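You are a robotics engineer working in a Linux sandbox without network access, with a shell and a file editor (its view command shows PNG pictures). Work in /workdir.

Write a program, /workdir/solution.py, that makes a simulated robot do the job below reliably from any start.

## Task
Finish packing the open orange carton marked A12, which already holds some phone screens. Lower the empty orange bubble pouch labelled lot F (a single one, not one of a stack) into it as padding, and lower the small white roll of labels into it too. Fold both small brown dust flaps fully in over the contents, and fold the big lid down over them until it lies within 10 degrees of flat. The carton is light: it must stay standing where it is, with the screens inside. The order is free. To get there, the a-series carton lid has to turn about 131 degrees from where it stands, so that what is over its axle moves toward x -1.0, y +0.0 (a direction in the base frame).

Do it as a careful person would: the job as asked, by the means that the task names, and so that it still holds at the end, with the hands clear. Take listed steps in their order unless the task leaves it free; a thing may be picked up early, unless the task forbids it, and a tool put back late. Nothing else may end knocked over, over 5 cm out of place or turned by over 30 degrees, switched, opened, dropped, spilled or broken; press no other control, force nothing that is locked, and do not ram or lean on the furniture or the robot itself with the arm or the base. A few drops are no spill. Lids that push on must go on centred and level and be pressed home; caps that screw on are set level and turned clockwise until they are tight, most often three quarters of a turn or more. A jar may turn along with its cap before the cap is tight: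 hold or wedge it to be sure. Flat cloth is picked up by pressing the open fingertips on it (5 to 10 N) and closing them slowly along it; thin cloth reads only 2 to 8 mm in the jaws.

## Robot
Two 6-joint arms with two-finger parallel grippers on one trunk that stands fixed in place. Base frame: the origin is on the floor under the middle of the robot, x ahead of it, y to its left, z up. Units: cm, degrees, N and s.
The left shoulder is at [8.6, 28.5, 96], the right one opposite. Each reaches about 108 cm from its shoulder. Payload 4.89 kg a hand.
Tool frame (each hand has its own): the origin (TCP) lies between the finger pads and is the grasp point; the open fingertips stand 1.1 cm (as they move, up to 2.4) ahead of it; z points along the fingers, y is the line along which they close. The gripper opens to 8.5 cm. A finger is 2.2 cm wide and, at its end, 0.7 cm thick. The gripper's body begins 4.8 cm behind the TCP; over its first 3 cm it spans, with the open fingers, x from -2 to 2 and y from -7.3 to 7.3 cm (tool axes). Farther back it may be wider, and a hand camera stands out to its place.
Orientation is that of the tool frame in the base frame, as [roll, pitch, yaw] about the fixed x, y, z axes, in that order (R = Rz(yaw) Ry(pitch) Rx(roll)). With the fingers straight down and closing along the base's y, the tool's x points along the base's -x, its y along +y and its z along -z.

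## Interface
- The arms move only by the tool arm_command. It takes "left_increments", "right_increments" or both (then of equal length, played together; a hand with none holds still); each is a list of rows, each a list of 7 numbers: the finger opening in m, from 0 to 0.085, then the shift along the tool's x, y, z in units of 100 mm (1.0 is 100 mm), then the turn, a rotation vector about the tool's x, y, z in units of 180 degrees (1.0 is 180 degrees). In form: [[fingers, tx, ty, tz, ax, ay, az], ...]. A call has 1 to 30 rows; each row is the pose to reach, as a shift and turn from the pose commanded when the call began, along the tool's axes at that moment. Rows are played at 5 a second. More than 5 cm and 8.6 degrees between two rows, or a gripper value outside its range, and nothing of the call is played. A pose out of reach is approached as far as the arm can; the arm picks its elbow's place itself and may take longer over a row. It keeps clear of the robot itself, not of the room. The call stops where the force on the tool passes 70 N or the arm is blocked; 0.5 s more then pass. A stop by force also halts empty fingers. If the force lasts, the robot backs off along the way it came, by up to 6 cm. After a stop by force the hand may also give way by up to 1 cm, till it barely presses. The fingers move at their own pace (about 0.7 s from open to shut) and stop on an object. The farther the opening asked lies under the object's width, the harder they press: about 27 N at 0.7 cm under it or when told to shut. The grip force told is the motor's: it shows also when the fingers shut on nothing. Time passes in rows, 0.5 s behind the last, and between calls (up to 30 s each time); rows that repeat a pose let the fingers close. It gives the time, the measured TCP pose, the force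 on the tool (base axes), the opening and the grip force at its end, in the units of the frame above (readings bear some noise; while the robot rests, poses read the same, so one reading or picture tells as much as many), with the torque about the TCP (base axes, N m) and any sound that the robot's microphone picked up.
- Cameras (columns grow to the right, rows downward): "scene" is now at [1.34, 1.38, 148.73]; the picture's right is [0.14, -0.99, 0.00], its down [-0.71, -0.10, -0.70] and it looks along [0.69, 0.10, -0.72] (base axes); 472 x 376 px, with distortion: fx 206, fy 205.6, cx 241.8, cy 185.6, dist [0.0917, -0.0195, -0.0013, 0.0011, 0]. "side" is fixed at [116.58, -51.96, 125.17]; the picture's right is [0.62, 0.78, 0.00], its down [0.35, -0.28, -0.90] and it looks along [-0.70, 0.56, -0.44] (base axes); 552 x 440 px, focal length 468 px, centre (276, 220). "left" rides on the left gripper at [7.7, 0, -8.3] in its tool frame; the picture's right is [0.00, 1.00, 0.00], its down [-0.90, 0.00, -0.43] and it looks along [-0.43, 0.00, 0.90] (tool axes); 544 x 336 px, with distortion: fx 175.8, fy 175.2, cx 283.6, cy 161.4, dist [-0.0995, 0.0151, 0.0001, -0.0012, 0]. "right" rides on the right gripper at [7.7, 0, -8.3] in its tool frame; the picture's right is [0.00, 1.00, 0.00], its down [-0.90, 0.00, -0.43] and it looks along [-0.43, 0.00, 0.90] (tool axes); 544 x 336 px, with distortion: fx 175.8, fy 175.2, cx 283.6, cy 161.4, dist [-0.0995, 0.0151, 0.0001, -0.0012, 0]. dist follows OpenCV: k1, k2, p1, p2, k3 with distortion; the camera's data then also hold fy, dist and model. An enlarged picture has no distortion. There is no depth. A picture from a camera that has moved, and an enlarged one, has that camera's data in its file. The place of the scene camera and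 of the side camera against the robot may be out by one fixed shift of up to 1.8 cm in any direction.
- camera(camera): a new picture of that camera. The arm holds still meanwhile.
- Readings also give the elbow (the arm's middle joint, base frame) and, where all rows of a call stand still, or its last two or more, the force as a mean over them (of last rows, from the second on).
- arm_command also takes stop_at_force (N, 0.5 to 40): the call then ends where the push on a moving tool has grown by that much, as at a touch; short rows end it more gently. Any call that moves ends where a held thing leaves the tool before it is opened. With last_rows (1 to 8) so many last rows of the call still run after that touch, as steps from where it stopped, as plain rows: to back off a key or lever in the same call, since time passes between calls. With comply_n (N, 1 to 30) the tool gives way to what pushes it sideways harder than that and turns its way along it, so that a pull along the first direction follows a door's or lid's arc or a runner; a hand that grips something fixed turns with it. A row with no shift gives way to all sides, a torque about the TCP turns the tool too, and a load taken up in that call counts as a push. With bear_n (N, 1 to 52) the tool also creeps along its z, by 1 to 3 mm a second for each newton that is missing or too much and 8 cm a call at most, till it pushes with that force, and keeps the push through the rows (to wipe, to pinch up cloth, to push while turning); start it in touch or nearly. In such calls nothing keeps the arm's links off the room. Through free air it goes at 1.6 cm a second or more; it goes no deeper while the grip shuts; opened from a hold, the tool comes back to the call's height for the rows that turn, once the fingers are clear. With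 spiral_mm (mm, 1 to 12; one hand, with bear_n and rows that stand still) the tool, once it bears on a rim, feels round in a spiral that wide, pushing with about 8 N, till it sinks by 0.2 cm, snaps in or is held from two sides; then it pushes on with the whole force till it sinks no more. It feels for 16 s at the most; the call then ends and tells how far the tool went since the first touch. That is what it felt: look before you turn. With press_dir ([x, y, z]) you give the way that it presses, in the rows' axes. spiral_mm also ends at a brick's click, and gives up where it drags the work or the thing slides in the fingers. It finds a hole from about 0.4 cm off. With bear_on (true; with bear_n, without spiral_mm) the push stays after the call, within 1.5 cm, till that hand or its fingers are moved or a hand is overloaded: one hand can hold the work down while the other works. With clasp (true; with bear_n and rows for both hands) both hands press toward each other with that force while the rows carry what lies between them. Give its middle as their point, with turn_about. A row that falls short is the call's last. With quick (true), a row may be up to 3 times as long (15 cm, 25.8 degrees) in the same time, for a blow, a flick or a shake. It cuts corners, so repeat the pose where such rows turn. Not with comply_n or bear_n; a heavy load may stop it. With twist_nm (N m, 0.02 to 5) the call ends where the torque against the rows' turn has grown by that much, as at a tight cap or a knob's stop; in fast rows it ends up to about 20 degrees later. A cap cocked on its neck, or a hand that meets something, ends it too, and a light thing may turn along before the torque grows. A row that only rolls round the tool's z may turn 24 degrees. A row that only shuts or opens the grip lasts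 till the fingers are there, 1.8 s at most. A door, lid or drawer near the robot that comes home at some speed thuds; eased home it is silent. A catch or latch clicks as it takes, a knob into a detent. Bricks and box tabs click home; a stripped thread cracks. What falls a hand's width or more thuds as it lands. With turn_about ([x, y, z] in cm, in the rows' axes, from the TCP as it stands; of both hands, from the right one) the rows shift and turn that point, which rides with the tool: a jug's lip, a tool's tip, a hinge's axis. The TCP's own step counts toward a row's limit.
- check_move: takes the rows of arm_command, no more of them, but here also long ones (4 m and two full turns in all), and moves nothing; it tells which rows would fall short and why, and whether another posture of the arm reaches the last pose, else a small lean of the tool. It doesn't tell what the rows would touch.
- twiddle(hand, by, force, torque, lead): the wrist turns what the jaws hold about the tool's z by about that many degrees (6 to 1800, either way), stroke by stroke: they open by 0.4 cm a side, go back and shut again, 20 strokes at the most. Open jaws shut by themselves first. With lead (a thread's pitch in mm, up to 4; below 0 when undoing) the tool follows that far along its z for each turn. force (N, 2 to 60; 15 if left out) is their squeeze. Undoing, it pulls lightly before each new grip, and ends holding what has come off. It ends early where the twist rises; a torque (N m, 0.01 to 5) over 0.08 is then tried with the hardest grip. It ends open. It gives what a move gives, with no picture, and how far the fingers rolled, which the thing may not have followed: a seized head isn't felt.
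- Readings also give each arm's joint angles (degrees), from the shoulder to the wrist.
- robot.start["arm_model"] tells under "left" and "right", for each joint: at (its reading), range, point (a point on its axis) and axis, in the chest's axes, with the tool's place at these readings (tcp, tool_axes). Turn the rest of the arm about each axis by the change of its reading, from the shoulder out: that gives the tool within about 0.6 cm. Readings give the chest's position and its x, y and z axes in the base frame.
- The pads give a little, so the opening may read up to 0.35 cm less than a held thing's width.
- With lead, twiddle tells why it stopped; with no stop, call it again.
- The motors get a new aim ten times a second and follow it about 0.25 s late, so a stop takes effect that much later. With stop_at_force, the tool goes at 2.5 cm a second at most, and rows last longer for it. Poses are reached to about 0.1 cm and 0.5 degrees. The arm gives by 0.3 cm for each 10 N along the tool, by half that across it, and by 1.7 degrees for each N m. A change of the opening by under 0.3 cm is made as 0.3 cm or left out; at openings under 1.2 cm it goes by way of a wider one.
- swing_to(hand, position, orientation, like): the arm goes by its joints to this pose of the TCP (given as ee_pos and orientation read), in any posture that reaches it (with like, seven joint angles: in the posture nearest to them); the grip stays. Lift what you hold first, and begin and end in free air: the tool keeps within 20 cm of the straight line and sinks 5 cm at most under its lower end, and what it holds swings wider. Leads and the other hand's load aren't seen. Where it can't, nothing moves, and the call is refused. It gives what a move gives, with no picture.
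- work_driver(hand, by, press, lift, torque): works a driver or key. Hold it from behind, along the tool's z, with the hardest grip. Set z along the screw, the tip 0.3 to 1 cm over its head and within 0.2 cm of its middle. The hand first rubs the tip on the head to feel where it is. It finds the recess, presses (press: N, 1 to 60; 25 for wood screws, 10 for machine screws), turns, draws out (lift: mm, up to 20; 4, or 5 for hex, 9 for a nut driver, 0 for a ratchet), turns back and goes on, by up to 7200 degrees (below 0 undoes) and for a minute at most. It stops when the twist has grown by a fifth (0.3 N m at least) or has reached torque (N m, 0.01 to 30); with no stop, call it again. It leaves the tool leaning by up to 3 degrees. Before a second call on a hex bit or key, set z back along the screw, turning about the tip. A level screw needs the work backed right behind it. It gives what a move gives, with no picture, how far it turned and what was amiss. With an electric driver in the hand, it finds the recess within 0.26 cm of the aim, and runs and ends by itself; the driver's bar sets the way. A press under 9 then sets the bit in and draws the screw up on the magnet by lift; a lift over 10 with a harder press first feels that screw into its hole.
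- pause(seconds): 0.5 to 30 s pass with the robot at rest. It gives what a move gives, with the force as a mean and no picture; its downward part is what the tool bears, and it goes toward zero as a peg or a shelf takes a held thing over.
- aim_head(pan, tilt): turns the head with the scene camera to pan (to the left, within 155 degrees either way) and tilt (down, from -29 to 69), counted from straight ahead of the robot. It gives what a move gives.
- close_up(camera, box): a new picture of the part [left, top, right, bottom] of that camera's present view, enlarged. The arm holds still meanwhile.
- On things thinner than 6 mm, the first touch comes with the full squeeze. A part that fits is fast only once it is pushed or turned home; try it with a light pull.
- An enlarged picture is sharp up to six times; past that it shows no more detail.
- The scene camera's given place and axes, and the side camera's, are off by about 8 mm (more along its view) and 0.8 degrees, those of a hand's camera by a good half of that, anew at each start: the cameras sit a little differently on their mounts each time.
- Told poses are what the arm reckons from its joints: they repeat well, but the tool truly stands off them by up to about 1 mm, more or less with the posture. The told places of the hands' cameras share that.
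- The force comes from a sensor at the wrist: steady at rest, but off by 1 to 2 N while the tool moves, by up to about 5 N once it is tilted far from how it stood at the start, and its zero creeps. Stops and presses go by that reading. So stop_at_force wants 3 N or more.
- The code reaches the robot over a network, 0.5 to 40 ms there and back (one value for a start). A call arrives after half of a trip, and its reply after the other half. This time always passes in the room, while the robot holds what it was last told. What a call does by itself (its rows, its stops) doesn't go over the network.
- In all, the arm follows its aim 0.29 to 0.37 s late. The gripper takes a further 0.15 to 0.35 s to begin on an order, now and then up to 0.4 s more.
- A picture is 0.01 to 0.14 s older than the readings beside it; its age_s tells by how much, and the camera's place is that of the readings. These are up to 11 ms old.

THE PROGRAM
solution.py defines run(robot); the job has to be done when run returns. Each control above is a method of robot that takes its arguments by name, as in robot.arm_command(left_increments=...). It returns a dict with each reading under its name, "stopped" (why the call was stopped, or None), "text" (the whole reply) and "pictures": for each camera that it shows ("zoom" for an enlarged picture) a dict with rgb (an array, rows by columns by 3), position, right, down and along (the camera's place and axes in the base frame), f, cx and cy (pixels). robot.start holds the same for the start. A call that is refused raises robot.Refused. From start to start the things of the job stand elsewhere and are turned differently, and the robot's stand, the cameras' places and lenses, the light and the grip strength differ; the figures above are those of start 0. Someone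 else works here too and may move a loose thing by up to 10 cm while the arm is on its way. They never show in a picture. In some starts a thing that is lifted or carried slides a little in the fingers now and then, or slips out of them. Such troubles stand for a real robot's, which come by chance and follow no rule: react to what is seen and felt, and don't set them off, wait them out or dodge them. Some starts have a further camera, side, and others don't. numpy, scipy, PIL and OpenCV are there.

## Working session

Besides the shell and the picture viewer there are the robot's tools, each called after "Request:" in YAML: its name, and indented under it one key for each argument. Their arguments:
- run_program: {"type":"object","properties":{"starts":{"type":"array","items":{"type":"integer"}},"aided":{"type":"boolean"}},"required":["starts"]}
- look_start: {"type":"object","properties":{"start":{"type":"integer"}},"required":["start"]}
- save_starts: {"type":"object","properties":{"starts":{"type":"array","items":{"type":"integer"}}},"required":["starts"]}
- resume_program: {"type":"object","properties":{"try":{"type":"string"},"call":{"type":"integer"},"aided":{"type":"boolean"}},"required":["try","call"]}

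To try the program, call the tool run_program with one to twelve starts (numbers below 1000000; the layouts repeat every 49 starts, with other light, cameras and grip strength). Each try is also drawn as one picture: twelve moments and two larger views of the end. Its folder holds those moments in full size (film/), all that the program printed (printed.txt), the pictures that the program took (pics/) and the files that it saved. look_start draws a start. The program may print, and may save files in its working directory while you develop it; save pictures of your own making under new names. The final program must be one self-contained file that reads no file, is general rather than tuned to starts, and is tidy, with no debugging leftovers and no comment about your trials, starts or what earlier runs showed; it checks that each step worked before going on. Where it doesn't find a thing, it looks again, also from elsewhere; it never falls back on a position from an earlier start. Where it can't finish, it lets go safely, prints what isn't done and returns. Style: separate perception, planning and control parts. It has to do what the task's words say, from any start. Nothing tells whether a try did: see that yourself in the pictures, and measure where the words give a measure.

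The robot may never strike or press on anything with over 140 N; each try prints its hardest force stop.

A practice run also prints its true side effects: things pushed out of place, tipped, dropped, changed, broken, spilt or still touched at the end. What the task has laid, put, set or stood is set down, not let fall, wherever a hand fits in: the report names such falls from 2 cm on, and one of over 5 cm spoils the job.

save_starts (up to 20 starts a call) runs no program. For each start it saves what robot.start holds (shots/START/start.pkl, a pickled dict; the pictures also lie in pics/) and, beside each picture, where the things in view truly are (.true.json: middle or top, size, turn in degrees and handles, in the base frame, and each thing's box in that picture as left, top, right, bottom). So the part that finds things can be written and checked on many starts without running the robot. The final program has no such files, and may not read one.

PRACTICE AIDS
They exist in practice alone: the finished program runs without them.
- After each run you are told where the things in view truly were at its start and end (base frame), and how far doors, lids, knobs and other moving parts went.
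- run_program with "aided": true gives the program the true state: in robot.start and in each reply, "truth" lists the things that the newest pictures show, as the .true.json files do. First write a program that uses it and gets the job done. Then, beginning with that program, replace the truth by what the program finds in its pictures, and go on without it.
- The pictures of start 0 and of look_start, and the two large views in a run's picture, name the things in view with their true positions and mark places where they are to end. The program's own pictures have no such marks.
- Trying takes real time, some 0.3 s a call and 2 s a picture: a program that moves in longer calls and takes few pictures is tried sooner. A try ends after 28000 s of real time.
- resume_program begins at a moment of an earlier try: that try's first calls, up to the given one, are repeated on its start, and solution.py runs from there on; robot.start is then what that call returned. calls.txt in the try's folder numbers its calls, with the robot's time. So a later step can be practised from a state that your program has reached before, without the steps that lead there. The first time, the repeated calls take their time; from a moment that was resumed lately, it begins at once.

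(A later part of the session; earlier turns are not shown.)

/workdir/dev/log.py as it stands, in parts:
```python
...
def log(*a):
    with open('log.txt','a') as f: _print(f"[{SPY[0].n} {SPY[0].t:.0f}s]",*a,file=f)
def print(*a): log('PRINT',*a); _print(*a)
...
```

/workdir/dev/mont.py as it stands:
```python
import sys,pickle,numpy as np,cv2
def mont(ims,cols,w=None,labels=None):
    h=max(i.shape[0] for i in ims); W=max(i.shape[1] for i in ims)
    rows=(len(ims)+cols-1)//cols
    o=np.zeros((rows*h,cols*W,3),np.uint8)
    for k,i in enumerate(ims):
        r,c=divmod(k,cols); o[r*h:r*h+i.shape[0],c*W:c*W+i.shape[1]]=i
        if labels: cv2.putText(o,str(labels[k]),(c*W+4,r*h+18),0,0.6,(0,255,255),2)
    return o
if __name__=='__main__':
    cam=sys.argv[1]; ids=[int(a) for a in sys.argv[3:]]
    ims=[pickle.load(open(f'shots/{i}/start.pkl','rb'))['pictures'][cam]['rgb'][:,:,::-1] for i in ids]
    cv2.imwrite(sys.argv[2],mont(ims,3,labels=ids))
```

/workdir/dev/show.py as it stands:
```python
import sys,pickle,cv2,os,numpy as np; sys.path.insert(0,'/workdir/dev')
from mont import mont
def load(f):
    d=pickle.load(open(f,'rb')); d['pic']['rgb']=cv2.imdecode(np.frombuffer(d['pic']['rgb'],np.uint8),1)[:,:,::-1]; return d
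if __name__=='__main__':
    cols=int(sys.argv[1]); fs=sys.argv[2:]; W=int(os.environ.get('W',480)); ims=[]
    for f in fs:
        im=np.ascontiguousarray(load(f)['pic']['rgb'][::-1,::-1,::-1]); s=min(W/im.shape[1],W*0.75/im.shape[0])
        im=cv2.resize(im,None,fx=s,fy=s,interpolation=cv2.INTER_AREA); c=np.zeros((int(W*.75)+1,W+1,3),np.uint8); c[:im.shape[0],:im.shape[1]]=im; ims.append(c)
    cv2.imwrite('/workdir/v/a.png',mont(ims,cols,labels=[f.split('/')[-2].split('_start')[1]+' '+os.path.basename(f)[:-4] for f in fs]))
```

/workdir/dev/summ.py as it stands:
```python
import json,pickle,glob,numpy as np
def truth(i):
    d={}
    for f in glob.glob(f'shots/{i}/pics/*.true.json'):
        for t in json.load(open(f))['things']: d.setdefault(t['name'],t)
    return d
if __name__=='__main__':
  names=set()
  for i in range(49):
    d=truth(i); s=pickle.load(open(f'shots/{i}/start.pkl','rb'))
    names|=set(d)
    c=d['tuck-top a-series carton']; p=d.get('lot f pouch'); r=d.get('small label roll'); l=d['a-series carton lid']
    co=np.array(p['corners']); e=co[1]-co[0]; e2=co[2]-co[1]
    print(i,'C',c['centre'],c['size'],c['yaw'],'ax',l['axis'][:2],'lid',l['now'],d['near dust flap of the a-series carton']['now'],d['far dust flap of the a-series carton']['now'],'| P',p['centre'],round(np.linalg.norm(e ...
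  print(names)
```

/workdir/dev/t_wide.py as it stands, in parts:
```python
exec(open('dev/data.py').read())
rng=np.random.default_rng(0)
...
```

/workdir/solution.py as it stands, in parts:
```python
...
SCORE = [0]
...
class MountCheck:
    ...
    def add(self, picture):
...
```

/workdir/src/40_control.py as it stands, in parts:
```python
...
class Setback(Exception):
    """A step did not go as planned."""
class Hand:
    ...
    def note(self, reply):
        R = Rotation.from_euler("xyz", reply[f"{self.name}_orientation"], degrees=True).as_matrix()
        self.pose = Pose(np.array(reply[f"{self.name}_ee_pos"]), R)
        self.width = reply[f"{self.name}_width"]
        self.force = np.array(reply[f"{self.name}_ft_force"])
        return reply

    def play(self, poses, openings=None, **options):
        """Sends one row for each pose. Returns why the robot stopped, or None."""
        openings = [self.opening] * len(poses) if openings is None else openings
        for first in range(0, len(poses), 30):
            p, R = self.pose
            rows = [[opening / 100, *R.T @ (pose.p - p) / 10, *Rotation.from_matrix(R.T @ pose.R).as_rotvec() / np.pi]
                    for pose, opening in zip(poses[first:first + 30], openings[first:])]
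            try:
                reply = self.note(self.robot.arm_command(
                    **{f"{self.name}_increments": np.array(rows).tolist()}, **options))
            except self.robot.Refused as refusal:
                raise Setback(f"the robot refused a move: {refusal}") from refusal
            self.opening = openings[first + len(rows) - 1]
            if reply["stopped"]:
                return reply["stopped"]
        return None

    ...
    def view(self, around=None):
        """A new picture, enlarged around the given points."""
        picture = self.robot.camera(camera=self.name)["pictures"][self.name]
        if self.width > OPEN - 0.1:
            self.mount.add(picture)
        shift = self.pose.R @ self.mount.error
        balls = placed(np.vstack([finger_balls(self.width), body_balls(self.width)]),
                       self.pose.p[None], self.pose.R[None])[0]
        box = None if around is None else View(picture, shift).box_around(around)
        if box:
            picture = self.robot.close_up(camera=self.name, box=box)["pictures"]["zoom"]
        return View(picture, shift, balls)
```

Request:
run_program:
  starts: [2005,2009,2010,2013,2016,2044,2053,2020]
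  aided: true

```text
start 2005: the program ran to its end; ended at 282 s after 91 calls; force stops 0; side effects: none; picture: runs/023_start2005/film.png
truly, at the start (base frame, cm): lot f pouch middle [83.9, -20.5, 75.4]; tuck-top a-series carton middle [77.2, 15.9, 80.1], turned -180.0 degrees; small label roll middle [65.6, -26.4, 76.8], turned 51.0 degrees; near dust flap of the a-series carton middle [77.2, 27.2, 86.7], turned to 142.1 degrees (shut 0.0, open 150.0); far dust flap of the a-series carton middle [77.4, 4.6, 86.7], turned to 142.1 degrees (shut 0.0, open 150.0); a-series carton lid middle [68.5, 15.8, 88.9], turned to 135.4 degrees (shut 0.0, open 175.0); a-series carton tuck flap middle [65.6, 15.8, 93.3], turned to 18.0 degrees (shut 4.0, open 90.0); lamp head middle [80.1, -32.5, 128.8], turned to -72.0 degrees (shut 0.0, open -72.0); lot f phone screen middle [77.2, 15.9, 76.3], turned -180.0 degrees
truly, at the end (base frame, cm): lot f pouch middle [77.2, 15.6, 81.0]; tuck-top a-series carton middle [77.2, 15.9, 80.1], turned -180.0 degrees; small label roll middle [77.0, 15.8, 78.2], turned -79.0 degrees; near dust flap of the a-series carton middle [77.3, 23.2, 85.2], turned to -5.0 degrees (shut 0.0, open 150.0); far dust flap of the a-series carton middle [77.4, 8.5, 85.2], turned to -5.0 degrees (shut 0.0, open 150.0); a-series carton lid middle [77.1, 15.9, 85.9], turned to 4.2 degrees (shut 0.0, open 175.0)
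truly, parts that move: near dust flap of the a-series carton turns from 0 (shut) to 150 (open) degrees: 142.1 at the start, -5 to 142.1 on the way, -5 at the end; far dust flap of the a-series carton turns from 0 (shut) to 150 (open) degrees: 142.1 at the start, -5 to 142.2 on the way, -5 at the end; a-series carton lid turns from 0 (shut) to 175 (open) degrees: 135.4 at the start, 2.3 to 136.1 on the way, 4.2 at the end; a-series carton tuck flap turns from 4 (shut) to 90 (open) degrees: 18 at the start, 17.9 to 33.7 on the way, 22.5 at the end; lamp head turns from 0 (shut) to -72 (open) degrees: -72 at the start, -72 to -72 on the way, -72 at the end; lamp switch turns from -12 (shut) to 12 (open) degrees: 12 at the start, 12 to 12 on the way, 12 at the end; chair seat turns from 0 (shut) to 90 (open) degrees: 0 at the start, 0 to 0 on the way, 0 at the end
The carton is packed and shut.

start 2009: the program ran to its end; ended at 286 s after 100 calls; force stops 0; side effects: none; picture: runs/023_start2009/film.png
truly, at the start (base frame, cm): lot f pouch middle [83.9, -20.5, 75.4]; tuck-top a-series carton middle [68.9, 12.8, 80.1], turned -1.0 degrees; small label roll middle [66.9, -27.1, 76.8], turned 10.0 degrees; near dust flap of the a-series carton middle [68.7, 1.5, 86.7], turned to 142.1 degrees (shut 0.0, open 150.0); far dust flap of the a-series carton middle [68.9, 24.1, 86.7], turned to 142.1 degrees (shut 0.0, open 150.0); a-series carton lid middle [77.6, 12.7, 88.9], turned to 135.4 degrees (shut 0.0, open 175.0); a-series carton tuck flap middle [80.5, 12.7, 93.3], turned to 18.0 degrees (shut 4.0, open 90.0); protective film middle [69.0, 13.1, 76.4], its own corners [[65.4, 4.9, 76.4], [72.3, 4.9, 76.5], [72.4, 20.6, 76.5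], [65.5, 20.7, 76.4]], 100% lying open; lot f phone screen middle [68.9, 12.8, 76.3], turned -1.0 degrees
truly, at the end (base frame, cm): lot f pouch middle [69.0, 12.8, 81.2]; tuck-top a-series carton middle [68.9, 12.8, 80.1], turned -1.0 degrees; small label roll middle [69.1, 13.1, 78.2], turned 58.0 degrees; near dust flap of the a-series carton middle [68.7, 5.4, 85.2], turned to -5.0 degrees (shut 0.0, open 150.0); far dust flap of the a-series carton middle [68.8, 20.1, 85.2], turned to -5.0 degrees (shut 0.0, open 150.0); a-series carton lid middle [69.1, 12.8, 85.9], turned to 4.1 degrees (shut 0.0, open 175.0)
truly, parts that move: near dust flap of the a-series carton turns from 0 (shut) to 150 (open) degrees: 142.1 at the start, -5 to 142.2 on the way, -5 at the end; far dust flap of the a-series carton turns from 0 (shut) to 150 (open) degrees: 142.1 at the start, -5 to 142.3 on the way, -5 at the end; a-series carton lid turns from 0 (shut) to 175 (open) degrees: 135.4 at the start, 2.7 to 136.1 on the way, 4.1 at the end; a-series carton tuck flap turns from 4 (shut) to 90 (open) degrees: 18 at the start, 17.9 to 31.1 on the way, 23 at the end; lamp switch turns from -12 (shut) to 12 (open) degrees: 12 at the start, 12 to 12 on the way, 12 at the end; lamp head turns from 0 (shut) to -72 (open) degrees: -72 at the start, -72 to -72 on the way, -72 at the end; lighter button slides from 0 (shut) to 4 (open) mm: -0 at the start, -0 to -0 on the way, -0 at the end; chair seat turns from 0 (shut) to 90 (open) degrees: 0 at the start, 0 to 0 on the way, 0 at the end
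The carton is packed and shut.

start 2010: the program ran to its end; ended at 293 s after 116 calls; force stops 0; side effects: none; picture: runs/023_start2010/film.png
truly, at the start (base frame, cm): lot f pouch middle [78.9, -20.5, 75.4]; tuck-top a-series carton middle [64.4, 11.2, 80.1], turned 1.0 degrees; small label roll middle [68.4, -5.2, 76.8], turned -94.0 degrees; near dust flap of the a-series carton middle [64.4, -0.1, 86.7], turned to 142.1 degrees (shut 0.0, open 150.0); far dust flap of the a-series carton middle [64.2, 22.5, 86.7], turned to 142.1 degrees (shut 0.0, open 150.0); a-series carton lid middle [73.1, 11.3, 88.9], turned to 135.4 degrees (shut 0.0, open 175.0); lamp switch middle [71.1, -32.4, 129.3], turned to 12.0 degrees (shut -12.0, open 12.0); lamp head middle [75.1, -32.5, 128.8], turned to -72.0 degrees (shut 0.0, open -72.0); a-series carton tuck flap middle [76.0, 11.3, 93.3], turned to 18.0 degrees (shut 4.0, open 90.0); protective film middle [64.5, 11.6, 76.4], its own corners [[61.0, 3.3, 76.4], [67.9, 3.4, 76.5], [67.8, 19.1, 76.4], [60.9, 19.1, 76.4]], 100% lying open; lot f phone screen middle [64.4, 11.2, 76.3], turned 1.0 degrees
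truly, at the end (base frame, cm): lot f pouch middle [64.2, 11.2, 81.2]; tuck-top a-series carton middle [64.4, 11.2, 80.1], turned 1.0 degrees; small label roll middle [64.5, 11.3, 78.2], turned -145.0 degrees; near dust flap of the a-series carton middle [64.4, 3.8, 85.2], turned to -5.0 degrees (shut 0.0, open 150.0); far dust flap of the a-series carton middle [64.2, 18.5, 85.2], turned to -5.0 degrees (shut 0.0, open 150.0); a-series carton lid middle [64.6, 11.2, 85.9], turned to 4.2 degrees (shut 0.0, open 175.0); sticker scrap middle [57.3, -61.0, 75.0], turned -80.0 degrees
truly, parts that move: near dust flap of the a-series carton turns from 0 (shut) to 150 (open) degrees: 142.1 at the start, -5 to 142.2 on the way, -5 at the end; far dust flap of the a-series carton turns from 0 (shut) to 150 (open) degrees: 142.1 at the start, -5 to 142.3 on the way, -5 at the end; a-series carton lid turns from 0 (shut) to 175 (open) degrees: 135.4 at the start, 2.4 to 136.2 on the way, 4.2 at the end; lamp switch turns from -12 (shut) to 12 (open) degrees: 12 at the start, 12 to 12 on the way, 12 at the end; lamp head turns from 0 (shut) to -72 (open) degrees: -72 at the start, -72 to -72 on the way, -72 at the end; a-series carton tuck flap turns from 4 (shut) to 90 (open) degrees: 18 at the start, 17.9 to 33.6 on the way, 22.7 at the end; chair seat turns from 0 (shut) to 90 (open) degrees: 0 at the start, 0 to 0 on the way, 0 at the end; tester switch turns from -12 (shut) to 12 (open) degrees: -12 at the start, -12 to -12 on the way, -12 at the end
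Setback in lowering the label roll into the carton: stopped in row 3 (left hand): the held thing left the tool; the commanded pose is now the measured one.
The carton is packed and shut.

start 2013: the program ran to its end; ended at 272 s after 98 calls; force stops 0; side effects: none; picture: runs/023_start2013/film.png
truly, at the start (base frame, cm): lot f pouch middle [88.9, -25.5, 75.4]; tuck-top a-series carton middle [80.0, 5.0, 80.1], turned 0.0 degrees; small label roll middle [68.4, 1.1, 76.8], turned 172.0 degrees; near dust flap of the a-series carton middle [79.9, -6.3, 86.7], turned to 142.1 degrees (shut 0.0, open 150.0); far dust flap of the a-series carton middle [79.9, 16.3, 86.7], turned to 142.1 degrees (shut 0.0, open 150.0); a-series carton lid middle [88.7, 5.0, 88.9], turned to 135.4 degrees (shut 0.0, open 175.0); lamp switch middle [81.1, -37.4, 129.3], turned to 12.0 degrees (shut -12.0, open 12.0); lamp head middle [85.1, -37.5, 128.8], turned to -72.0 degrees (shut 0.0, open -72.0); a-series carton tuck flap middle [91.6, 5.0, 93.3], turned to 18.0 degrees (shut 4.0, open 90.0)
truly, at the end (base frame, cm): lot f pouch middle [79.9, 5.5, 81.2]; tuck-top a-series carton middle [80.0, 5.0, 80.1], turned 0.0 degrees; small label roll middle [80.3, 4.8, 78.4], turned 139.0 degrees; near dust flap of the a-series carton middle [79.9, -2.3, 85.2], turned to -5.0 degrees (shut 0.0, open 150.0); far dust flap of the a-series carton middle [79.9, 12.3, 85.2], turned to -5.0 degrees (shut 0.0, open 150.0); a-series carton lid middle [80.2, 5.0, 85.9], turned to 4.1 degrees (shut 0.0, open 175.0)
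truly, parts that move: near dust flap of the a-series carton turns from 0 (shut) to 150 (open) degrees: 142.1 at the start, -5 to 142.2 on the way, -5 at the end; far dust flap of the a-series carton turns from 0 (shut) to 150 (open) degrees: 142.1 at the start, -5 to 142.3 on the way, -5 at the end; a-series carton lid turns from 0 (shut) to 175 (open) degrees: 135.4 at the start, 2.6 to 136.2 on the way, 4.1 at the end; lamp switch turns from -12 (shut) to 12 (open) degrees: 12 at the start, 12 to 12 on the way, 12 at the end; lamp head turns from 0 (shut) to -72 (open) degrees: -72 at the start, -72 to -72 on the way, -72 at the end; a-series carton tuck flap turns from 4 (shut) to 90 (open) degrees: 18 at the start, 17.9 to 31.5 on the way, 23 at the end; chair seat turns from 0 (shut) to 90 (open) degrees: 0 at the start, 0 to 0 on the way, 0 at the end; tester switch turns from -12 (shut) to 12 (open) degrees: -12 at the start, -12 to -12 on the way, -12 at the end
The carton is packed and shut.

start 2016: the program ran to its end; ended at 219 s after 77 calls; force stops 0; side effects: none; picture: runs/023_start2016/film.png
truly, at the start (base frame, cm): lot f pouch middle [83.9, -15.5, 75.4]; tuck-top a-series carton middle [73.2, 9.1, 80.1], turned 90.0 degrees; small label roll middle [64.3, -19.1, 76.8], turned 157.0 degrees; near dust flap of the a-series carton middle [84.5, 9.0, 86.7], turned to 142.1 degrees (shut 0.0, open 150.0); far dust flap of the a-series carton middle [61.9, 8.9, 86.7], turned to 142.1 degrees (shut 0.0, open 150.0); a-series carton lid middle [73.2, 17.8, 88.9], turned to 135.4 degrees (shut 0.0, open 175.0); a-series carton tuck flap middle [73.1, 20.7, 93.3], turned to 18.0 degrees (shut 4.0, open 90.0); lot f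 phone screen middle [73.2, 9.1, 76.3], turned 90.0 degrees
truly, at the end (base frame, cm): lot f pouch middle [73.0, 9.1, 81.1]; tuck-top a-series carton middle [73.2, 9.1, 80.1], turned 90.0 degrees; small label roll middle [73.1, 9.3, 78.2], turned -75.0 degrees; near dust flap of the a-series carton middle [80.5, 9.0, 85.2], turned to -5.0 degrees (shut 0.0, open 150.0); far dust flap of the a-series carton middle [65.9, 8.9, 85.2], turned to -5.0 degrees (shut 0.0, open 150.0); a-series carton lid middle [73.2, 9.3, 85.9], turned to 4.1 degrees (shut 0.0, open 175.0)
truly, parts that move: near dust flap of the a-series carton turns from 0 (shut) to 150 (open) degrees: 142.1 at the start, -5 to 142.2 on the way, -5 at the end; far dust flap of the a-series carton turns from 0 (shut) to 150 (open) degrees: 142.1 at the start, -5 to 142.3 on the way, -5 at the end; a-series carton lid turns from 0 (shut) to 175 (open) degrees: 135.4 at the start, 2.5 to 136.1 on the way, 4.1 at the end; a-series carton tuck flap turns from 4 (shut) to 90 (open) degrees: 18 at the start, 17.9 to 32.6 on the way, 22.9 at the end; lamp switch turns from -12 (shut) to 12 (open) degrees: 12 at the start, 12 to 12 on the way, 12 at the end; lamp head turns from 0 (shut) to -72 (open) degrees: -72 at the start, -72 to -72 on the way, -72 at the end; chair seat turns from 0 (shut) to 90 (open) degrees: 0 at the start, 0 to 0 on the way, 0 at the end
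The carton is packed and shut.

start 2044: the program ran to its end; ended at 264 s after 97 calls; force stops 0; side effects: none; picture: runs/023_start2044/film.png
truly, at the start (base frame, cm): lot f pouch middle [88.9, -25.5, 75.4]; tuck-top a-series carton middle [82.8, -10.2, 80.1], turned 90.0 degrees; small label roll middle [70.2, -31.7, 76.8], turned 6.0 degrees; near dust flap of the a-series carton middle [94.1, -10.4, 86.7], turned to 142.1 degrees (shut 0.0, open 150.0); far dust flap of the a-series carton middle [71.5, -10.2, 86.7], turned to 142.1 degrees (shut 0.0, open 150.0); a-series carton lid middle [82.9, -1.5, 88.9], turned to 135.4 degrees (shut 0.0, open 175.0); lamp switch middle [81.1, -37.5, 129.3], turned to 12.0 degrees (shut -12.0, open 12.0); lamp head middle [85.1, -37.5, 128.8], turned to -72.0 degrees (shut 0.0, open -72.0); a-series carton tuck flap middle [82.9, 1.4, 93.3], turned to 18.0 degrees (shut 4.0, open 90.0)
truly, at the end (base frame, cm): lot f pouch middle [82.9, -10.2, 80.5]; tuck-top a-series carton middle [82.8, -10.2, 80.1], turned 90.0 degrees; small label roll middle [86.1, -10.1, 78.2], turned 87.0 degrees; near dust flap of the a-series carton middle [90.1, -10.4, 85.2], turned to -5.0 degrees (shut 0.0, open 150.0); far dust flap of the a-series carton middle [75.5, -10.3, 85.2], turned to -5.0 degrees (shut 0.0, open 150.0); a-series carton lid middle [82.8, -10.0, 85.9], turned to 4.1 degrees (shut 0.0, open 175.0)
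truly, parts that move: near dust flap of the a-series carton turns from 0 (shut) to 150 (open) degrees: 142.1 at the start, -5 to 142.2 on the way, -5 at the end; far dust flap of the a-series carton turns from 0 (shut) to 150 (open) degrees: 142.1 at the start, -5 to 142.3 on the way, -5 at the end; a-series carton lid turns from 0 (shut) to 175 (open) degrees: 135.4 at the start, 2.3 to 136.2 on the way, 4.1 at the end; lamp switch turns from -12 (shut) to 12 (open) degrees: 12 at the start, 12 to 12 on the way, 12 at the end; lamp head turns from 0 (shut) to -72 (open) degrees: -72 at the start, -72 to -72 on the way, -72 at the end; a-series carton tuck flap turns from 4 (shut) to 90 (open) degrees: 18 at the start, 17.9 to 34.3 on the way, 22.9 at the end; lighter button slides from 0 (shut) to 4 (open) mm: -0 at the start, -0 to -0 on the way, -0 at the end; chair seat turns from 0 (shut) to 90 (open) degrees: 0 at the start, 0 to 0 on the way, 0 at the end
The carton is packed and shut.

start 2053: the program ran to its end; ended at 413 s after 129 calls; force stops 0; side effects: none; picture: runs/023_start2053/film.png
truly, at the start (base frame, cm): lot f pouch middle [88.9, -20.5, 75.4]; tuck-top a-series carton middle [76.0, -6.2, 80.1], turned -180.0 degrees; small label roll middle [74.6, -22.9, 76.8], turned 46.0 degrees; near dust flap of the a-series carton middle [76.1, 5.1, 86.7], turned to 142.1 degrees (shut 0.0, open 150.0); far dust flap of the a-series carton middle [76.2, -17.5, 86.7], turned to 142.1 degrees (shut 0.0, open 150.0); a-series carton lid middle [67.3, -6.3, 88.9], turned to 135.4 degrees (shut 0.0, open 175.0); a-series carton tuck flap middle [64.4, -6.3, 93.3], turned to 18.0 degrees (shut 4.0, open 90.0); lamp head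 middle [85.1, -32.5, 128.8], turned to -72.0 degrees (shut 0.0, open -72.0)
truly, at the end (base frame, cm): lot f pouch middle [75.9, -6.4, 81.1]; tuck-top a-series carton middle [76.0, -6.1, 80.1], turned -180.0 degrees; small label roll middle [75.9, -6.3, 78.2], turned -134.0 degrees; near dust flap of the a-series carton middle [76.1, 1.2, 85.2], turned to -5.0 degrees (shut 0.0, open 150.0); far dust flap of the a-series carton middle [76.2, -13.5, 85.2], turned to -5.0 degrees (shut 0.0, open 150.0); a-series carton lid middle [75.9, -6.1, 85.9], turned to 4.1 degrees (shut 0.0, open 175.0)
truly, parts that move: near dust flap of the a-series carton turns from 0 (shut) to 150 (open) degrees: 142.1 at the start, -5 to 142.2 on the way, -5 at the end; far dust flap of the a-series carton turns from 0 (shut) to 150 (open) degrees: 142.1 at the start, -5 to 142.3 on the way, -5 at the end; a-series carton lid turns from 0 (shut) to 175 (open) degrees: 135.4 at the start, 2.2 to 139.8 on the way, 4.1 at the end; a-series carton tuck flap turns from 4 (shut) to 90 (open) degrees: 18 at the start, 16.7 to 35 on the way, 22.9 at the end; lamp head turns from 0 (shut) to -72 (open) degrees: -72 at the start, -72 to -72 on the way, -72 at the end; lamp switch turns from -12 (shut) to 12 (open) degrees: 12 at the start, 12 to 12 on the way, 12 at the end; chair seat turns from 0 (shut) to 90 (open) degrees: 0 at the start, 0 to 0 on the way, 0 at the end; lighter button slides from 0 (shut) to 4 (open) mm: -0 at the start, -0 to -0 on the way, -0 at the end
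The carton is packed and shut.

start 2020: the program ran to its end; ended at 244 s after 89 calls; force stops 0; side effects: none; picture: runs/023_start2020/film.png
truly, at the start (base frame, cm): lot f pouch middle [88.9, -20.5, 75.4]; tuck-top a-series carton middle [80.0, 10.0, 80.1], turned 0.0 degrees; small label roll middle [70.4, -11.1, 76.8], turned 99.0 degrees; near dust flap of the a-series carton middle [79.9, -1.3, 86.7], turned to 142.1 degrees (shut 0.0, open 150.0); far dust flap of the a-series carton middle [79.9, 21.3, 86.7], turned to 142.1 degrees (shut 0.0, open 150.0); a-series carton lid middle [88.7, 10.0, 88.9], turned to 135.4 degrees (shut 0.0, open 175.0); lamp head middle [85.1, -32.5, 128.8], turned to -72.0 degrees (shut 0.0, open -72.0); a-series carton tuck flap middle [91.6, 10.0, 93.3], turned to 18.0 degrees (shut 4.0, open 90.0)
truly, at the end (base frame, cm): lot f pouch middle [80.0, 10.5, 81.0]; tuck-top a-series carton middle [80.0, 10.0, 80.1], turned 0.0 degrees; small label roll middle [80.3, 10.1, 78.2], turned 78.0 degrees; near dust flap of the a-series carton middle [79.9, 2.6, 85.2], turned to -5.0 degrees (shut 0.0, open 150.0); far dust flap of the a-series carton middle [79.9, 17.3, 85.2], turned to -5.0 degrees (shut 0.0, open 150.0); a-series carton lid middle [80.2, 10.0, 85.9], turned to 4.1 degrees (shut 0.0, open 175.0)
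truly, parts that move: near dust flap of the a-series carton turns from 0 (shut) to 150 (open) degrees: 142.1 at the start, -5 to 142.2 on the way, -5 at the end; far dust flap of the a-series carton turns from 0 (shut) to 150 (open) degrees: 142.1 at the start, -5 to 142.2 on the way, -5 at the end; a-series carton lid turns from 0 (shut) to 175 (open) degrees: 135.4 at the start, 2.6 to 136.1 on the way, 4.1 at the end; lamp head turns from 0 (shut) to -72 (open) degrees: -72 at the start, -72 to -72 on the way, -72 at the end; a-series carton tuck flap turns from 4 (shut) to 90 (open) degrees: 18 at the start, 17.9 to 32.1 on the way, 23 at the end; lamp switch turns from -12 (shut) to 12 (open) degrees: 12 at the start, 12 to 12 on the way, 12 at the end; chair seat turns from 0 (shut) to 90 (open) degrees: 0 at the start, 0 to 0 on the way, 0 at the end; tester switch turns from -12 (shut) to 12 (open) degrees: -12 at the start, -12 to -12 on the way, -12 at the end
The carton is packed and shut.
```

```bash
cd /workdir; grep -E "has_moved|SOUND|STOP" runs/023*/log.txt | sed 's/runs.023_start//; s/.log.txt//' | cut -c1-170; echo; sed -n '/plan roll/,/plan pouch/p' runs/023_start2010/log.txt | cut -c1-190; echo; grep -E "plan|packed|feel|fold" runs/023_start2053/log.txt | cut -c1-120 | head -24
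```

```text
2005:[35 102s] has_moved pouch False [0.84 0.59] ERR [-0.14 -0.52] -0.3
2005:[45 132s] has_moved pouch False [0.81 0.64] ERR [ 0.02 -0.14] 0.2
2009:[44 128s] has_moved pouch False [0.83 0.55] ERR [-0.18 -0.31] -0.8
2009:[55 157s] has_moved pouch False [0.83 0.58] ERR [ 0.24 -0.33] -0.5
2010:[18 50s] has_moved roll False [0.78 0.39] ERR [ 0.01 -0.47] 0.0
2010:[29 75s] STOP stopped in row 3 (left hand): the held thing left the tool; the commanded pose is now the measured one
2010:[61 146s] has_moved pouch False [0.73 0.51] ERR [-0.52 -0.31] -2.6
2010:[71 168s] has_moved pouch False [0.78 0.51] ERR [ 0.15 -0.42] -0.9
2013:[18 53s] has_moved roll False [0.84 0.46] ERR [ 0.1  -0.07] 0.0
2013:[43 121s] has_moved pouch False [0.73 0.41] ERR [-0.31 -0.33] 2.1
2013:[52 139s] has_moved pouch False [0.71 0.59] ERR [-0.11 -0.36] 0.1
2016:[33 88s] has_moved pouch False [0.7  0.41] ERR [-0.23  0.05] -0.3
2020:[35 95s] has_moved pouch False [0.66 0.37] ERR [-0.1  -0.07] -0.9
2020:[46 126s] has_moved pouch False [0.66 0.43] ERR [-0.03 -0.21] -0.4
2044:[41 103s] has_moved pouch False [0.7  0.41] ERR [-0.01 -0.31] -0.0
2044:[50 128s] has_moved pouch False [0.85 0.63] ERR [ 0.09 -0.33] 0.4
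2053:[26 77s] has_moved roll False [0.79 0.31] ERR [-0.11 -0.03] 0.0
2053:[58 177s] has_moved pouch False [0.69 0.63] ERR [-0.02 -0.39] -0.0
2053:[67 205s] has_moved pouch False [0.81 0.47] ERR [-0.02  0.12] -0.4
2053:[81 247s] has_moved pouch False [0.85 0.62] ERR [ 0.23 -0.27] -0.1

[11 26s] plan roll slide left 0.6 [67.75 -4.95 80.97] 90/15/0 [ 0. -3.]
[15 43s] roll left [68.41 -5.67] 0.0 0.9 ERR [ 0.01 -0.47] 0.0
[17 50s]  feel left True [68.48 -5.25 80.99] goal [68.41 -5.17 79.77] F [-0.8  0.   2.2] w 4.52
[18 50s] has_moved roll False [0.78 0.39] ERR [ 0.01 -0.47] 0.0
[19 52s]  bear left [68.47 -8.18 80.99] [-0.5  3.   4.7] 4.52
[20 54s] plan roll left 5.5 [68.41 -8.67 77.4 ] 40/0/0 > [64.08 11.   79.49] 1/0/10
[24 64s] roll left [68.29 -7.98] 0.0 0.96 ERR [-0.21 -0.38] 0.0
[26 69s]  feel left False [ 65.88 -10.03  77.41] goal [ 65.84 -10.04  77.4 ] F [0.2 0.5 0.8] w 8.52
[27 72s]  feel left False [68.26 -8.04 77.43] goal [68.29 -7.98 77.4 ] F [-0.5 -0.1  0.1] w 8.52
[28 74s]  fingers left 7.1 -> 7.72 [-1.3  0.3  1. ]
[29 75s] STOP stopped in row 3 (left hand): the held thing left the tool; the commanded pose is now the measured one
[29 75s] PRINT Setback in lowering the label roll into the carton: stopped in row 3 (left hand): the held thing left the tool; the commanded pose is now the measured one.
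[35 82s] angle 2 138.0 [0.74 0.74]
[35 82s] angle 0 None [0.44 0.44]
[35 82s] angle 1 None [0.53 0.38]
[35 82s] angle 2 136.0 [0.98 0.18]
[35 82s] angle 0 136.0 [0.79 0.61]
[35 82s] angle 1 138.0 [0.94 0.45]
[35 82s] angle 2 142.0 [0.82 0.82]
[35 82s] angle 0 None [0.49 0.49]
[35 82s] angle 1 None [0.38 0.38]
[35 82s] angle 2 138.0 [0.79 0.79]
[35 82s] angle 0 None [0.43 0.43]
[35 82s] angle 1 None [0.52 0.39]
[35 82s] carton left [64.21 11.04] 0.2 [140. 143. 136.] [0.5  0.51 0.5  0.5 ] ERR [-0.19 -0.16] -0.3 R[67.6, -8.5, 76.8] P[78.9, -20.5, 75.4] top75.8 C[64.4, 11.2, 80.1] yaw1.0 [142.1, 142.1
[35 82s] roll left None [0.5  0.51 0.5  0.5 ] 
[35 82s] packed roll False [0.5  0.51 0.5  0.5 ]
[38 88s] roll left [66.98 -8.75] 0.0 0.95 ERR [-0.62 -0.25] 0.0
[38 88s] plan roll left 5.7 [66.98 -8.75 77.4 ] 60/5/0 > [64.21 11.04 79.2 ] 11/5/5
[41 98s] roll left [67.48 -8.96] 0.0 0.96 ERR [-0.12 -0.46] 0.0
[43 103s]  feel left False [ 65.82 -11.78  77.43] goal [ 65.88 -11.73  77.4 ] F [-0.2  0.3  0.6] w 8.52
[44 106s]  feel left False [67.54 -8.92 77.42] goal [67.48 -8.96 77.4 ] F [-0.5 -0.4  0. ] w 8.52
[45 108s]  fingers left 7.1 -> 7.96 [-1.3 -0.3  0.1]
[50 122s]  feel left True [64.3  11.02 79.13] goal [64.21 11.04 78.2 ] F [-0.1  0.4 -0.2] w 7.96
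[55 128s] angle 2 138.0 [0.83 0.83]
[55 128s] angle 0 None [0.34 0.34]
[55 128s] angle 1 None [0.51 0.37]
[55 128s] angle 2 140.0 [0.94 0.21]
[55 128s] angle 0 138.0 [0.97 0.49]
[55 128s] angle 1 136.0 [0.78 0.64]
[55 128s] angle 2 138.0 [0.84 0.84]
[55 128s] angle 0 None [0.38 0.38]
[55 128s] angle 1 126.0 [0.9  0.65]
[55 128s] angle 2 140.0 [0.81 0.81]
[55 128s] angle 0 None [0.46 0.36]
[55 128s] angle 1 None [0.37 0.37]
[55 128s] carton left [64.24 11.01] 0.2 [146. 144. 135.] [0.51 0.51 0.51 0.51] ERR [-0.16 -0.19] -0.3 R[64.5, 11.2, 78.2] P[78.9, -20.5, 75.4] top75.8 C[64.4, 11.2, 80.1] yaw1.0 [142.1, 142.
[55 128s] roll left [64.18 11.04] 0.0 1.0 ERR [-0.32 -0.16] 0.0
[55 128s] packed roll True 1.0
[55 128s] plan pouch slide left 0.9 [ 78.15 -20.97  78.22] 0/25/0 [-3.  0.]

[19 48s] plan roll slide right 1.4 [ 73.65 -22.74  80.96] 30/40/0 [-3. -3.]
[25 77s]  feel right True [ 74.08 -23.25  80.94] goal [ 74.02 -23.2   79.76] F [0.5 0.5 1.5] w 4.52
[28 81s] plan roll left 6.7 [ 71.49 -25.93  77.4 ] 0/10/0 > [76.2  -6.38 79.19] -179/10/5
[36 110s]  feel left False [ 68.34 -25.73  77.39] goal [ 68.3  -25.72  77.4 ] F [-0.3 -0.1  0.9] w 8.53
[37 112s]  feel left False [ 71.42 -25.76  77.34] goal [ 71.5  -25.72  77.4 ] F [-0.2  0.3  0.2] w 8.53
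[43 130s]  feel left True [76.21 -6.32 79.14] goal [76.2  -6.38 78.19] F [ 1.2 -0.3  0.9] w 7.71
[48 138s] packed roll True 0.93
[48 138s] plan pouch slide right 2.1 [ 87.72 -25.39  78.16] 105/40/0 [-0. -9.]
[57 177s]  feel right True [ 88.02 -25.79  77.76] goal [ 87.96 -25.76  76.96] F [ 0.5 -0.8  5.5] w 4.52
[60 182s] plan pouch slide right 5.9 [ 88.16 -35.51  77.83] -75/-60/0 [-18.   0.]
[66 205s]  feel right True [ 88.1  -35.01  77.44] goal [ 88.12 -34.99  76.63] F [ 2.1 -0.6  3.9] w 4.52
[69 212s] plan pouch right 3.5 [ 71.45 -29.51  77.69] 165/-20/0 > [76.61 -6.29 83.5 ] 180/-15/0
[80 247s]  feel right True [ 71.84 -29.86  77.31] goal [ 71.7  -29.9   76.49] F [0.1 0.7 2.6] w 7.05
[88 272s]  feel right True [76.63 -6.35 83.26] goal [76.61 -6.29 82.5 ] F [0.  0.4 3.2] w 0.87
[94 280s] packed pouch True 0.59
[94 280s] fold 0 ('left', np.float64(0.0), 0.0, '[76.1   9.89 95.2 ] 0/0/0')
[99 311s]  feel left False [76.16 -0.11 88.5 ] goal [76.16 -0.11 88.48] F [ 0.  -0.3  0.5] w 0.0
[100 313s]  feel left True [76.13 -0.12 87.44] goal [76.16 -0.11 86.9 ] F [-0.1 -0.5  2.6] w 0.0
[105 320s] fold 1 ('right', np.float64(2.1), 0.0, '[ 75.18 -21.5   95.41] -88/13/21')
[110 351s]  feel right False [ 75.17 -11.79  88.7 ] goal [ 75.16 -11.8   88.65] F [ 0.2 -0.2  1. ] w 0.0
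[111 353s]  feel right True [ 75.17 -11.8   87.53] goal [ 75.17 -11.79  87.1 ] F [ 1.3 -0.3  2.6] w 0.0
[116 358s] fold 2 ('left', np.float64(0.0), 0.0, '[60.89 -5.97 99.45] 0/0/0')
[122 392s]  feel left False [79.05 -5.84 89.8 ] goal [79.11 -5.83 89.81] F [-0.2 -0.7  0.5] w 0.0
[123 395s]  feel left True [79.07 -5.83 88.32] goal [79.05 -5.84 87.  ] F [-0.2 -0.4  1.7] w 0.0
```

View /workdir/runs/023_start2010/film.png

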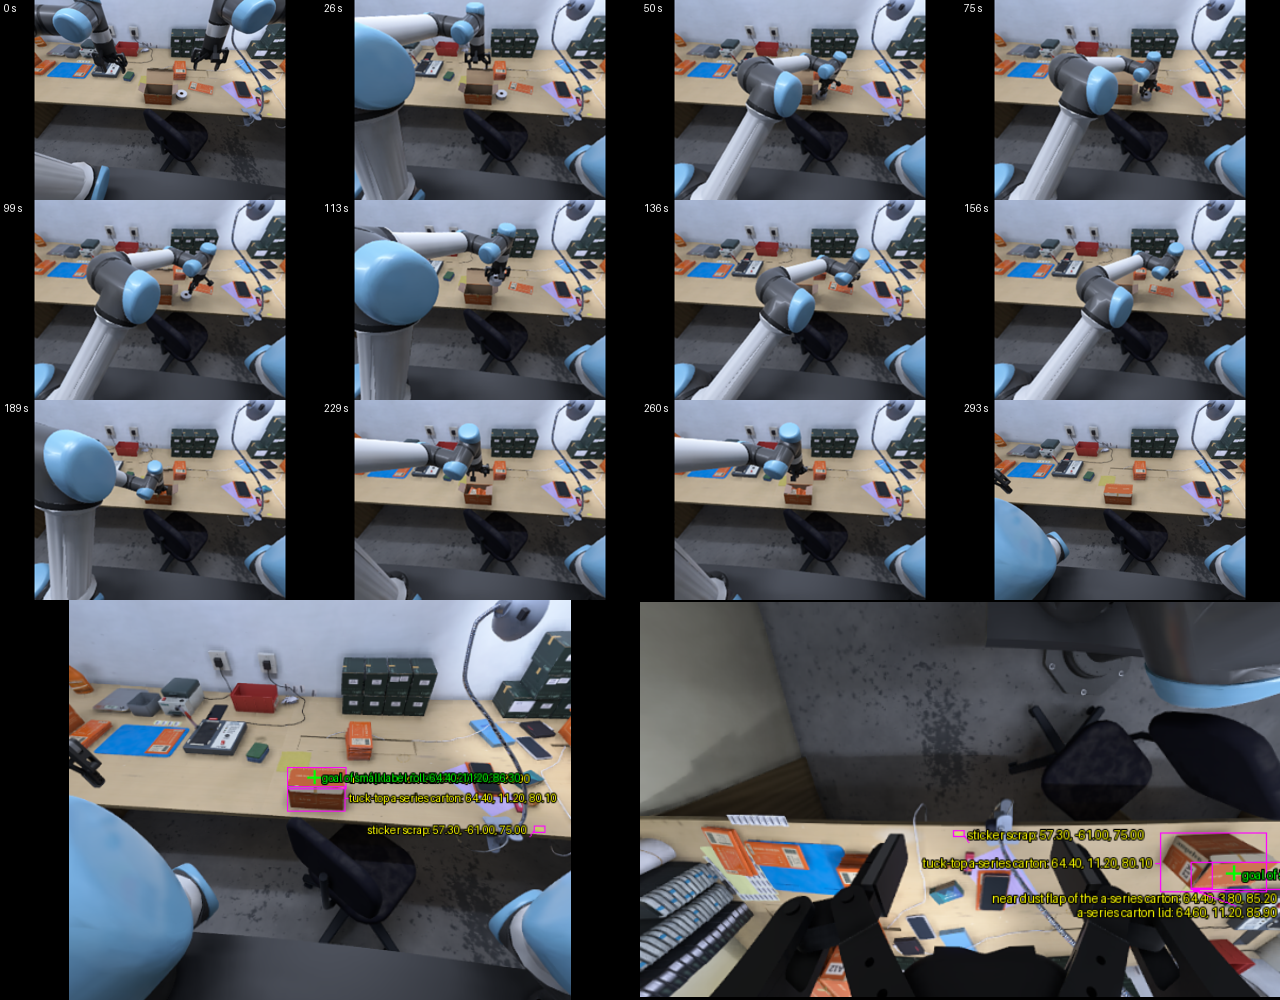

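```bash
cd /workdir; for f in runs/01[6-9]*/log.txt runs/02*/log.txt; do awk -v f=$(echo $f | sed 's/runs.//; s/_start/\//; s/.log.txt//') '/plan roll (left|right)/{p=$0; sub(/.*\] plan roll /,"",p); gsub(/\[[^]]*\]/,"",p)} /fingers (left|right) 7.1 ->/{w=$7; getline; s=($0~/left the tool/)?"SLIP":""; printf "%s %s %s %s\n", w, f, p, s}' $f; done | sort | cut -c1-90
```

```text
7.71 016/35 left 19.3  -40/20/0 >  88/5/-15 
7.71 021/35 right 10.5  -40/5/0 >  78/6/-25 
7.72 023/2010 left 5.5  40/0/0 >  1/0/10 SLIP
7.76 016/7 left 0.0  -40/10/0 >  91/10/0 
7.76 020/7 left 0.0  -40/10/0 >  90/10/0 
7.76 023/2016 left 0.0  -40/10/0 >  90/10/0 
7.77 017/96 left 0.2  -40/15/0 >  0/15/0 
7.77 023/2053 left 6.7  0/10/0 >  -179/10/5 
7.79 016/1 right 0.2  40/10/0 >  1/10/0 
7.79 018/4 right 0.2  40/10/0 >  0/10/0 
7.83 017/96 left 2.2  -40/15/0 >  0/15/0 SLIP
7.84 016/20 left 0.1  -40/10/0 >  0/10/0 
7.84 017/179 right 0.1  20/10/0 >  0/10/0 
7.84 020/20 left 0.1  -40/10/0 >  1/10/0 
7.84 022/1047 right 0.0  20/10/0 >  -0/10/0 
7.84 023/2013 right 0.2  40/10/0 >  0/10/0 
7.84 023/2020 right 0.1  20/10/0 >  -0/10/0 
7.85 017/53 right 0.2  40/10/0 >  0/10/0 
7.85 022/1033 right 0.2  40/10/0 >  -0/10/0 
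7.88 017/140 left 2.9  -40/20/0 >  0/15/0 
7.88 017/62 right 0.0  20/10/0 >  0/10/0 
7.88 018/0 left 2.6  -40/5/0 >  -0/5/0 
7.88 019/62 right 0.0  20/10/0 >  0/10/0 
7.88 023/2009 left 9.1  -40/5/0 >  10/5/10 
7.89 022/1002 right 0.0  0/10/0 >  -0/10/0 SLIP
7.92 018/44 right 13.4  20/10/0 >  -179/5/10 
7.92 020/20 left 0.1  -20/10/0 >  1/10/0 
7.92 022/1010 right 0.1  20/10/0 >  0/10/0 
7.95 017/44 right 8.9  20/10/0 >  -179/5/10 
7.95 020/7 left 0.2  -20/10/0 >  91/10/0 
7.95 022/1024 right 8.1  20/10/0 >  -175/12/25 
7.96 023/2010 left 5.7  60/5/0 >  11/5/5 
7.96 023/2044 right 8.8  0/5/0 >  77/6/-25 
7.97 017/57 right 3.1  -20/20/0 >  0/15/0 
7.99 023/2005 left 1.0  -40/10/0 >  -170/10/0 
8.0 021/7 left 0.1  -20/10/0 >  90/10/0 
8.0 022/1025 left 1.0  -40/10/0 >  -170/10/0 
8.01 022/1002 left 0.0  -40/10/0 >  0/10/0 
8.02 017/45 left 3.8  -40/5/0 >  -179/5/0 
```

```bash
cd /workdir; cat > dev/t_cow.py <<'E'
exec(open('dev/data.py').read())
for run in sorted(glob.glob('runs/01[6-9]*')+glob.glob('runs/02*')):
    fs=sorted(glob.glob(run+'/v*.pkl')); log=open(run+'/log.txt').read(); o=[]
    for n,tag in(('small label roll','roll'),('lot f pouch','pouch'),('tuck-top a-series carton','carton')):
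        seq=[]
        for f in fs:
            t=pickle.load(open(f,'rb'))['truth'].get(n)
            if t and (not seq or np.linalg.norm(np.array(t['centre'][:2])-seq[-1])>1.2): seq.append(np.array(t['centre'][:2]))
        o.append(tag[0]+':'+' '.join(f"({d[0]:.0f},{d[1]:.0f})" for d in np.diff(seq,axis=0)[:-1]) if tag!='carton' and len(seq)>2 else 'C MOVED' if tag=='carton' and len(seq)>1 else '')
    import re
    sl=re.findall(r'plan (\w)\w+ slide .*\[ ?(-?\d+)\. +(-?\d+)\.\]',log)
    print(run[5:].replace('_start','/'),*o,'| slides',' '.join(f'{a}({x},{y})' for a,x,y in sl))
E
python3 dev/t_cow.py
```

```text
016/1 r:(-3,-3)   | slides 
016/20    | slides 
016/35  p:(-15,-3)  | slides 
016/4    | slides 
016/45    | slides 
016/7    | slides 
017/140  p:(-6,6)  | slides p(-6,6)
017/179    | slides 
017/44 r:(-3,-3)   | slides r(-3,-3) p(-0,-9) p(-0,-9) p(-0,-9) p(-0,-9) p(-0,-9) p(-0,-9)
017/45  p:(-9,0)  | slides p(-9,0)
017/53 r:(0,-5) p:(-9,6)  | slides r(0,-6) p(-9,6)
017/57  p:(-6,6)  | slides p(-6,6)
017/62    | slides 
017/96  p:(-6,0)  | slides p(-6,0)
018/0  p:(-6,0)  | slides p(-6,0)
018/35    | slides 
018/4 r:(0,-5) p:(-12,0)  | slides r(0,-6) p(-12,0)
018/44 r:(-3,-3) p:(-0,-9) (-19,0)  | slides r(-3,-3) p(-0,-9) p(-18,0)
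019/62  p:(-9,30) (1,0) (-2,-0) (10,-31)  | slides p(-3,3)
020/20 r:(-1,1)   | slides 
020/7 r:(-1,1)   | slides p(-9,6)
021/35  p:(-18,-3)  | slides p(-18,-3)
021/7 r:(4,7) p:(2,0) (-0,2)  | slides 
022/1002 r:(-1,-0)   | slides 
022/1010  p:(-9,6)  | slides p(-9,6)
022/1024 r:(-4,-4) p:(-0,-3) (0,-6) (-18,0)  | slides r(-6,-6) p(-0,-9) p(-0,-3) p(-15,0) p(-0,-6) p(-18,0)
022/1025  p:(-9,0)  | slides p(-9,0)
022/1033 r:(0,-5) p:(-9,3)  | slides r(0,-6) p(-9,3)
022/1047    | slides 
023/2005  p:(-9,0)  | slides p(-9,0)
023/2009  p:(-6,3)  | slides p(-6,3) p(-6,3)
023/2010 r:(0,-2) (-1,-1) p:(-3,0)  | slides r(0,-3) p(-3,0)
023/2013 r:(0,-5) p:(-9,6)  | slides r(0,-6) p(-9,6)
023/2016    | slides 
023/2020  p:(-6,6)  | slides p(-6,6)
023/2044  p:(-15,-3)  | slides p(-15,-3)
023/2053 r:(-3,-3) p:(0,-9) (-18,0)  | slides r(-3,-3) p(-0,-9) p(-18,0)
```

```bash
cd /workdir; python3 - <<'E'
p='src/40_control.py'; s=open(p).read()
s=s.replace('''    def play(self, poses, openings=None, **options):''','''    def call(self, control, **arguments):
        try:
            return getattr(self.robot, control)(**arguments)
        except self.robot.Refused as refusal:
            raise Setback(f"the robot refused {control}: {refusal}") from refusal

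    def play(self, poses, openings=None, **options):''')
s=s.replace('''            try:
                reply = self.note(self.robot.arm_command(
                    **{f"{self.name}_increments": np.array(rows).tolist()}, **options))
            except self.robot.Refused as refusal:
                raise Setback(f"the robot refused a move: {refusal}") from refusal
''','''            reply = self.call("arm_command", **{f"{self.name}_increments": np.array(rows).tolist()}, **options)
            self.note(reply)
''')
s=s.replace('''        self.force = np.array(reply[f"{self.name}_ft_force"])
        return reply
''','''        self.force = np.array(reply[f"{self.name}_ft_force"])  # SCORE
''')
s=s.replace('self.robot.camera(camera=self.name)','self.call("camera", camera=self.name)').replace('self.robot.close_up(camera=self.name, box=box)','self.call("close_up", camera=self.name, box=box)')
open(p,'w').write(s)
E
cat > dev/build.sh <<'E'
#!/bin/bash
cd /workdir
if [ $# -gt 0 ]; then cat src/*.py "$@" > solution.py; else cat src/*.py | grep -v SCORE > solution.py; fi
python3 -c "import ast;ast.parse(open('solution.py').read())"; wc -l solution.py
E
dev/build.sh; grep -n "\.force\b" solution.py; awk 'length>120{print FILENAME": "FNR": "length}' solution.py; python3 -m pyflakes solution.py 2>&1 | head; python3 - <<'E'
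import ast,re,collections
s=open('/workdir/solution.py').read(); t=ast.parse(s)
words=collections.Counter(re.findall(r'[A-Za-z_]\w*',s))
names=set()
for n in ast.walk(t):
    if isinstance(n,(ast.FunctionDef,ast.ClassDef)): names.add(n.name)
    if isinstance(n,ast.Name) and isinstance(n.ctx,ast.Store): names.add(n.id)
    if isinstance(n,ast.Attribute) and isinstance(n.ctx,ast.Store): names.add(n.attr)
    if isinstance(n,ast.alias): names.add(n.asname or n.name)
print([n for n in names if words[n]<2])
for f in ast.walk(t):
    if isinstance(f,ast.FunctionDef):
        st={n.id for n in ast.walk(f) if isinstance(n,ast.Name) and isinstance(n.ctx,ast.Store)}|{a.arg for a in f.args.args}
        ld={n.id for n in ast.walk(f) if isinstance(n,ast.Name) and isinstance(n.ctx,ast.Load)}
        if st-ld-{'_','self'}: print(f.name,st-ld-{'_','self'})
E
grep -n "#" solution.py | grep -v "# ====" | cut -c1-150; grep -nE "open\(|pickle|truth|print" solution.py
```

```text
1621 solution.py
solution.py: 676: 121
python3.13: No module named pyflakes
['RIM_Z']
find_pouch {'width'}
18:# Models
31:FLAP_CORNERS = np.array([-4.33, -4.33, 3.05, 4.9])    # toward the lid; a flap tapers on that side
38:# The workplace's fixtures, from the point of the bench under the lamp's clamp: the lamp's
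39:# gooseneck, its head and clamp as balls, and the top of the chair's back.
337:# Perception
342:# The outline of the open fingers' pads as the hand's camera sees it, in the tool frame.
345:POUCH_NEAR_EDGE, POUCH_FAR_EDGE = 0.15, 0.5    # the heights at which its rounded sides show
733:# Planning
736:TRANSIT_GAP, WORK_GAP = 2.0, 0.4      # between the hand and the carton or the roll
738:LINK_FLOOR = BENCH_Z + 6.5            # the links stay above the clutter
739:AMPLE = 2.0                           # more room than this makes a plan no better
740:AIRSPACE = np.array([[25, -68, BENCH_Z + 13], [97, 60, BENCH_Z + 50]])    # for detours
907:    approach: list      # from the hovering pose to the grasp
915:    lowering: list      # from over the carton to where the thing should touch down
1003:            rest = roll_hold(spot + Z * 0.85 * ROLL_RADIUS * abs(R[2, 1]), R)    # leaning, it lands on its edge
1137:    sweep: list         # from behind the open panel to just over the shut one
1143:    if carton.angles[index] > 90:       # it leans out, and the finger meets its edge as if it stood up
1195:# Control
1308:# The job
1330:        self.sight = None       # the last view from a hand that hovered over a thing
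1331:        self.source = None      # of what is held: the poses from its grasp back into free air
1333:    # ---- getting about
1373:    # ---- finding the things
1455:    # ---- packing
1564:    # ---- shutting
1581:    # ---- the whole
177:    def footprint(self):
190:def footprint(thing, item):
569:        printed = np.maximum(rim, view.at(view.white, border(-1.5))) * seen
570:        by_side = (printed.reshape(-1, 8, 4).sum(axis=1) + 0.5) / (seen.reshape(-1, 8, 4).sum(axis=1) + 1)
655:    return marks(top + top + sides_of(carton.footprint()) + panels, 7)
724:        floor = carton.footprint() + Z * (SCREENS_Z - BENCH_Z)
1060:    outline = footprint(thing, getattr(world, thing))
1062:    others = [world.carton.footprint()] + [footprint(name, getattr(world, name))
1427:        self.world.bench += list(found.footprint() if thing == "carton" else footprint(thing, found))
1610:                print(f"Setback in {name}: {setback}.")
1621:    print("Not done: " + "; ".join(name for name, _ in steps) + "." if steps else "The carton is packed and shut.")
```

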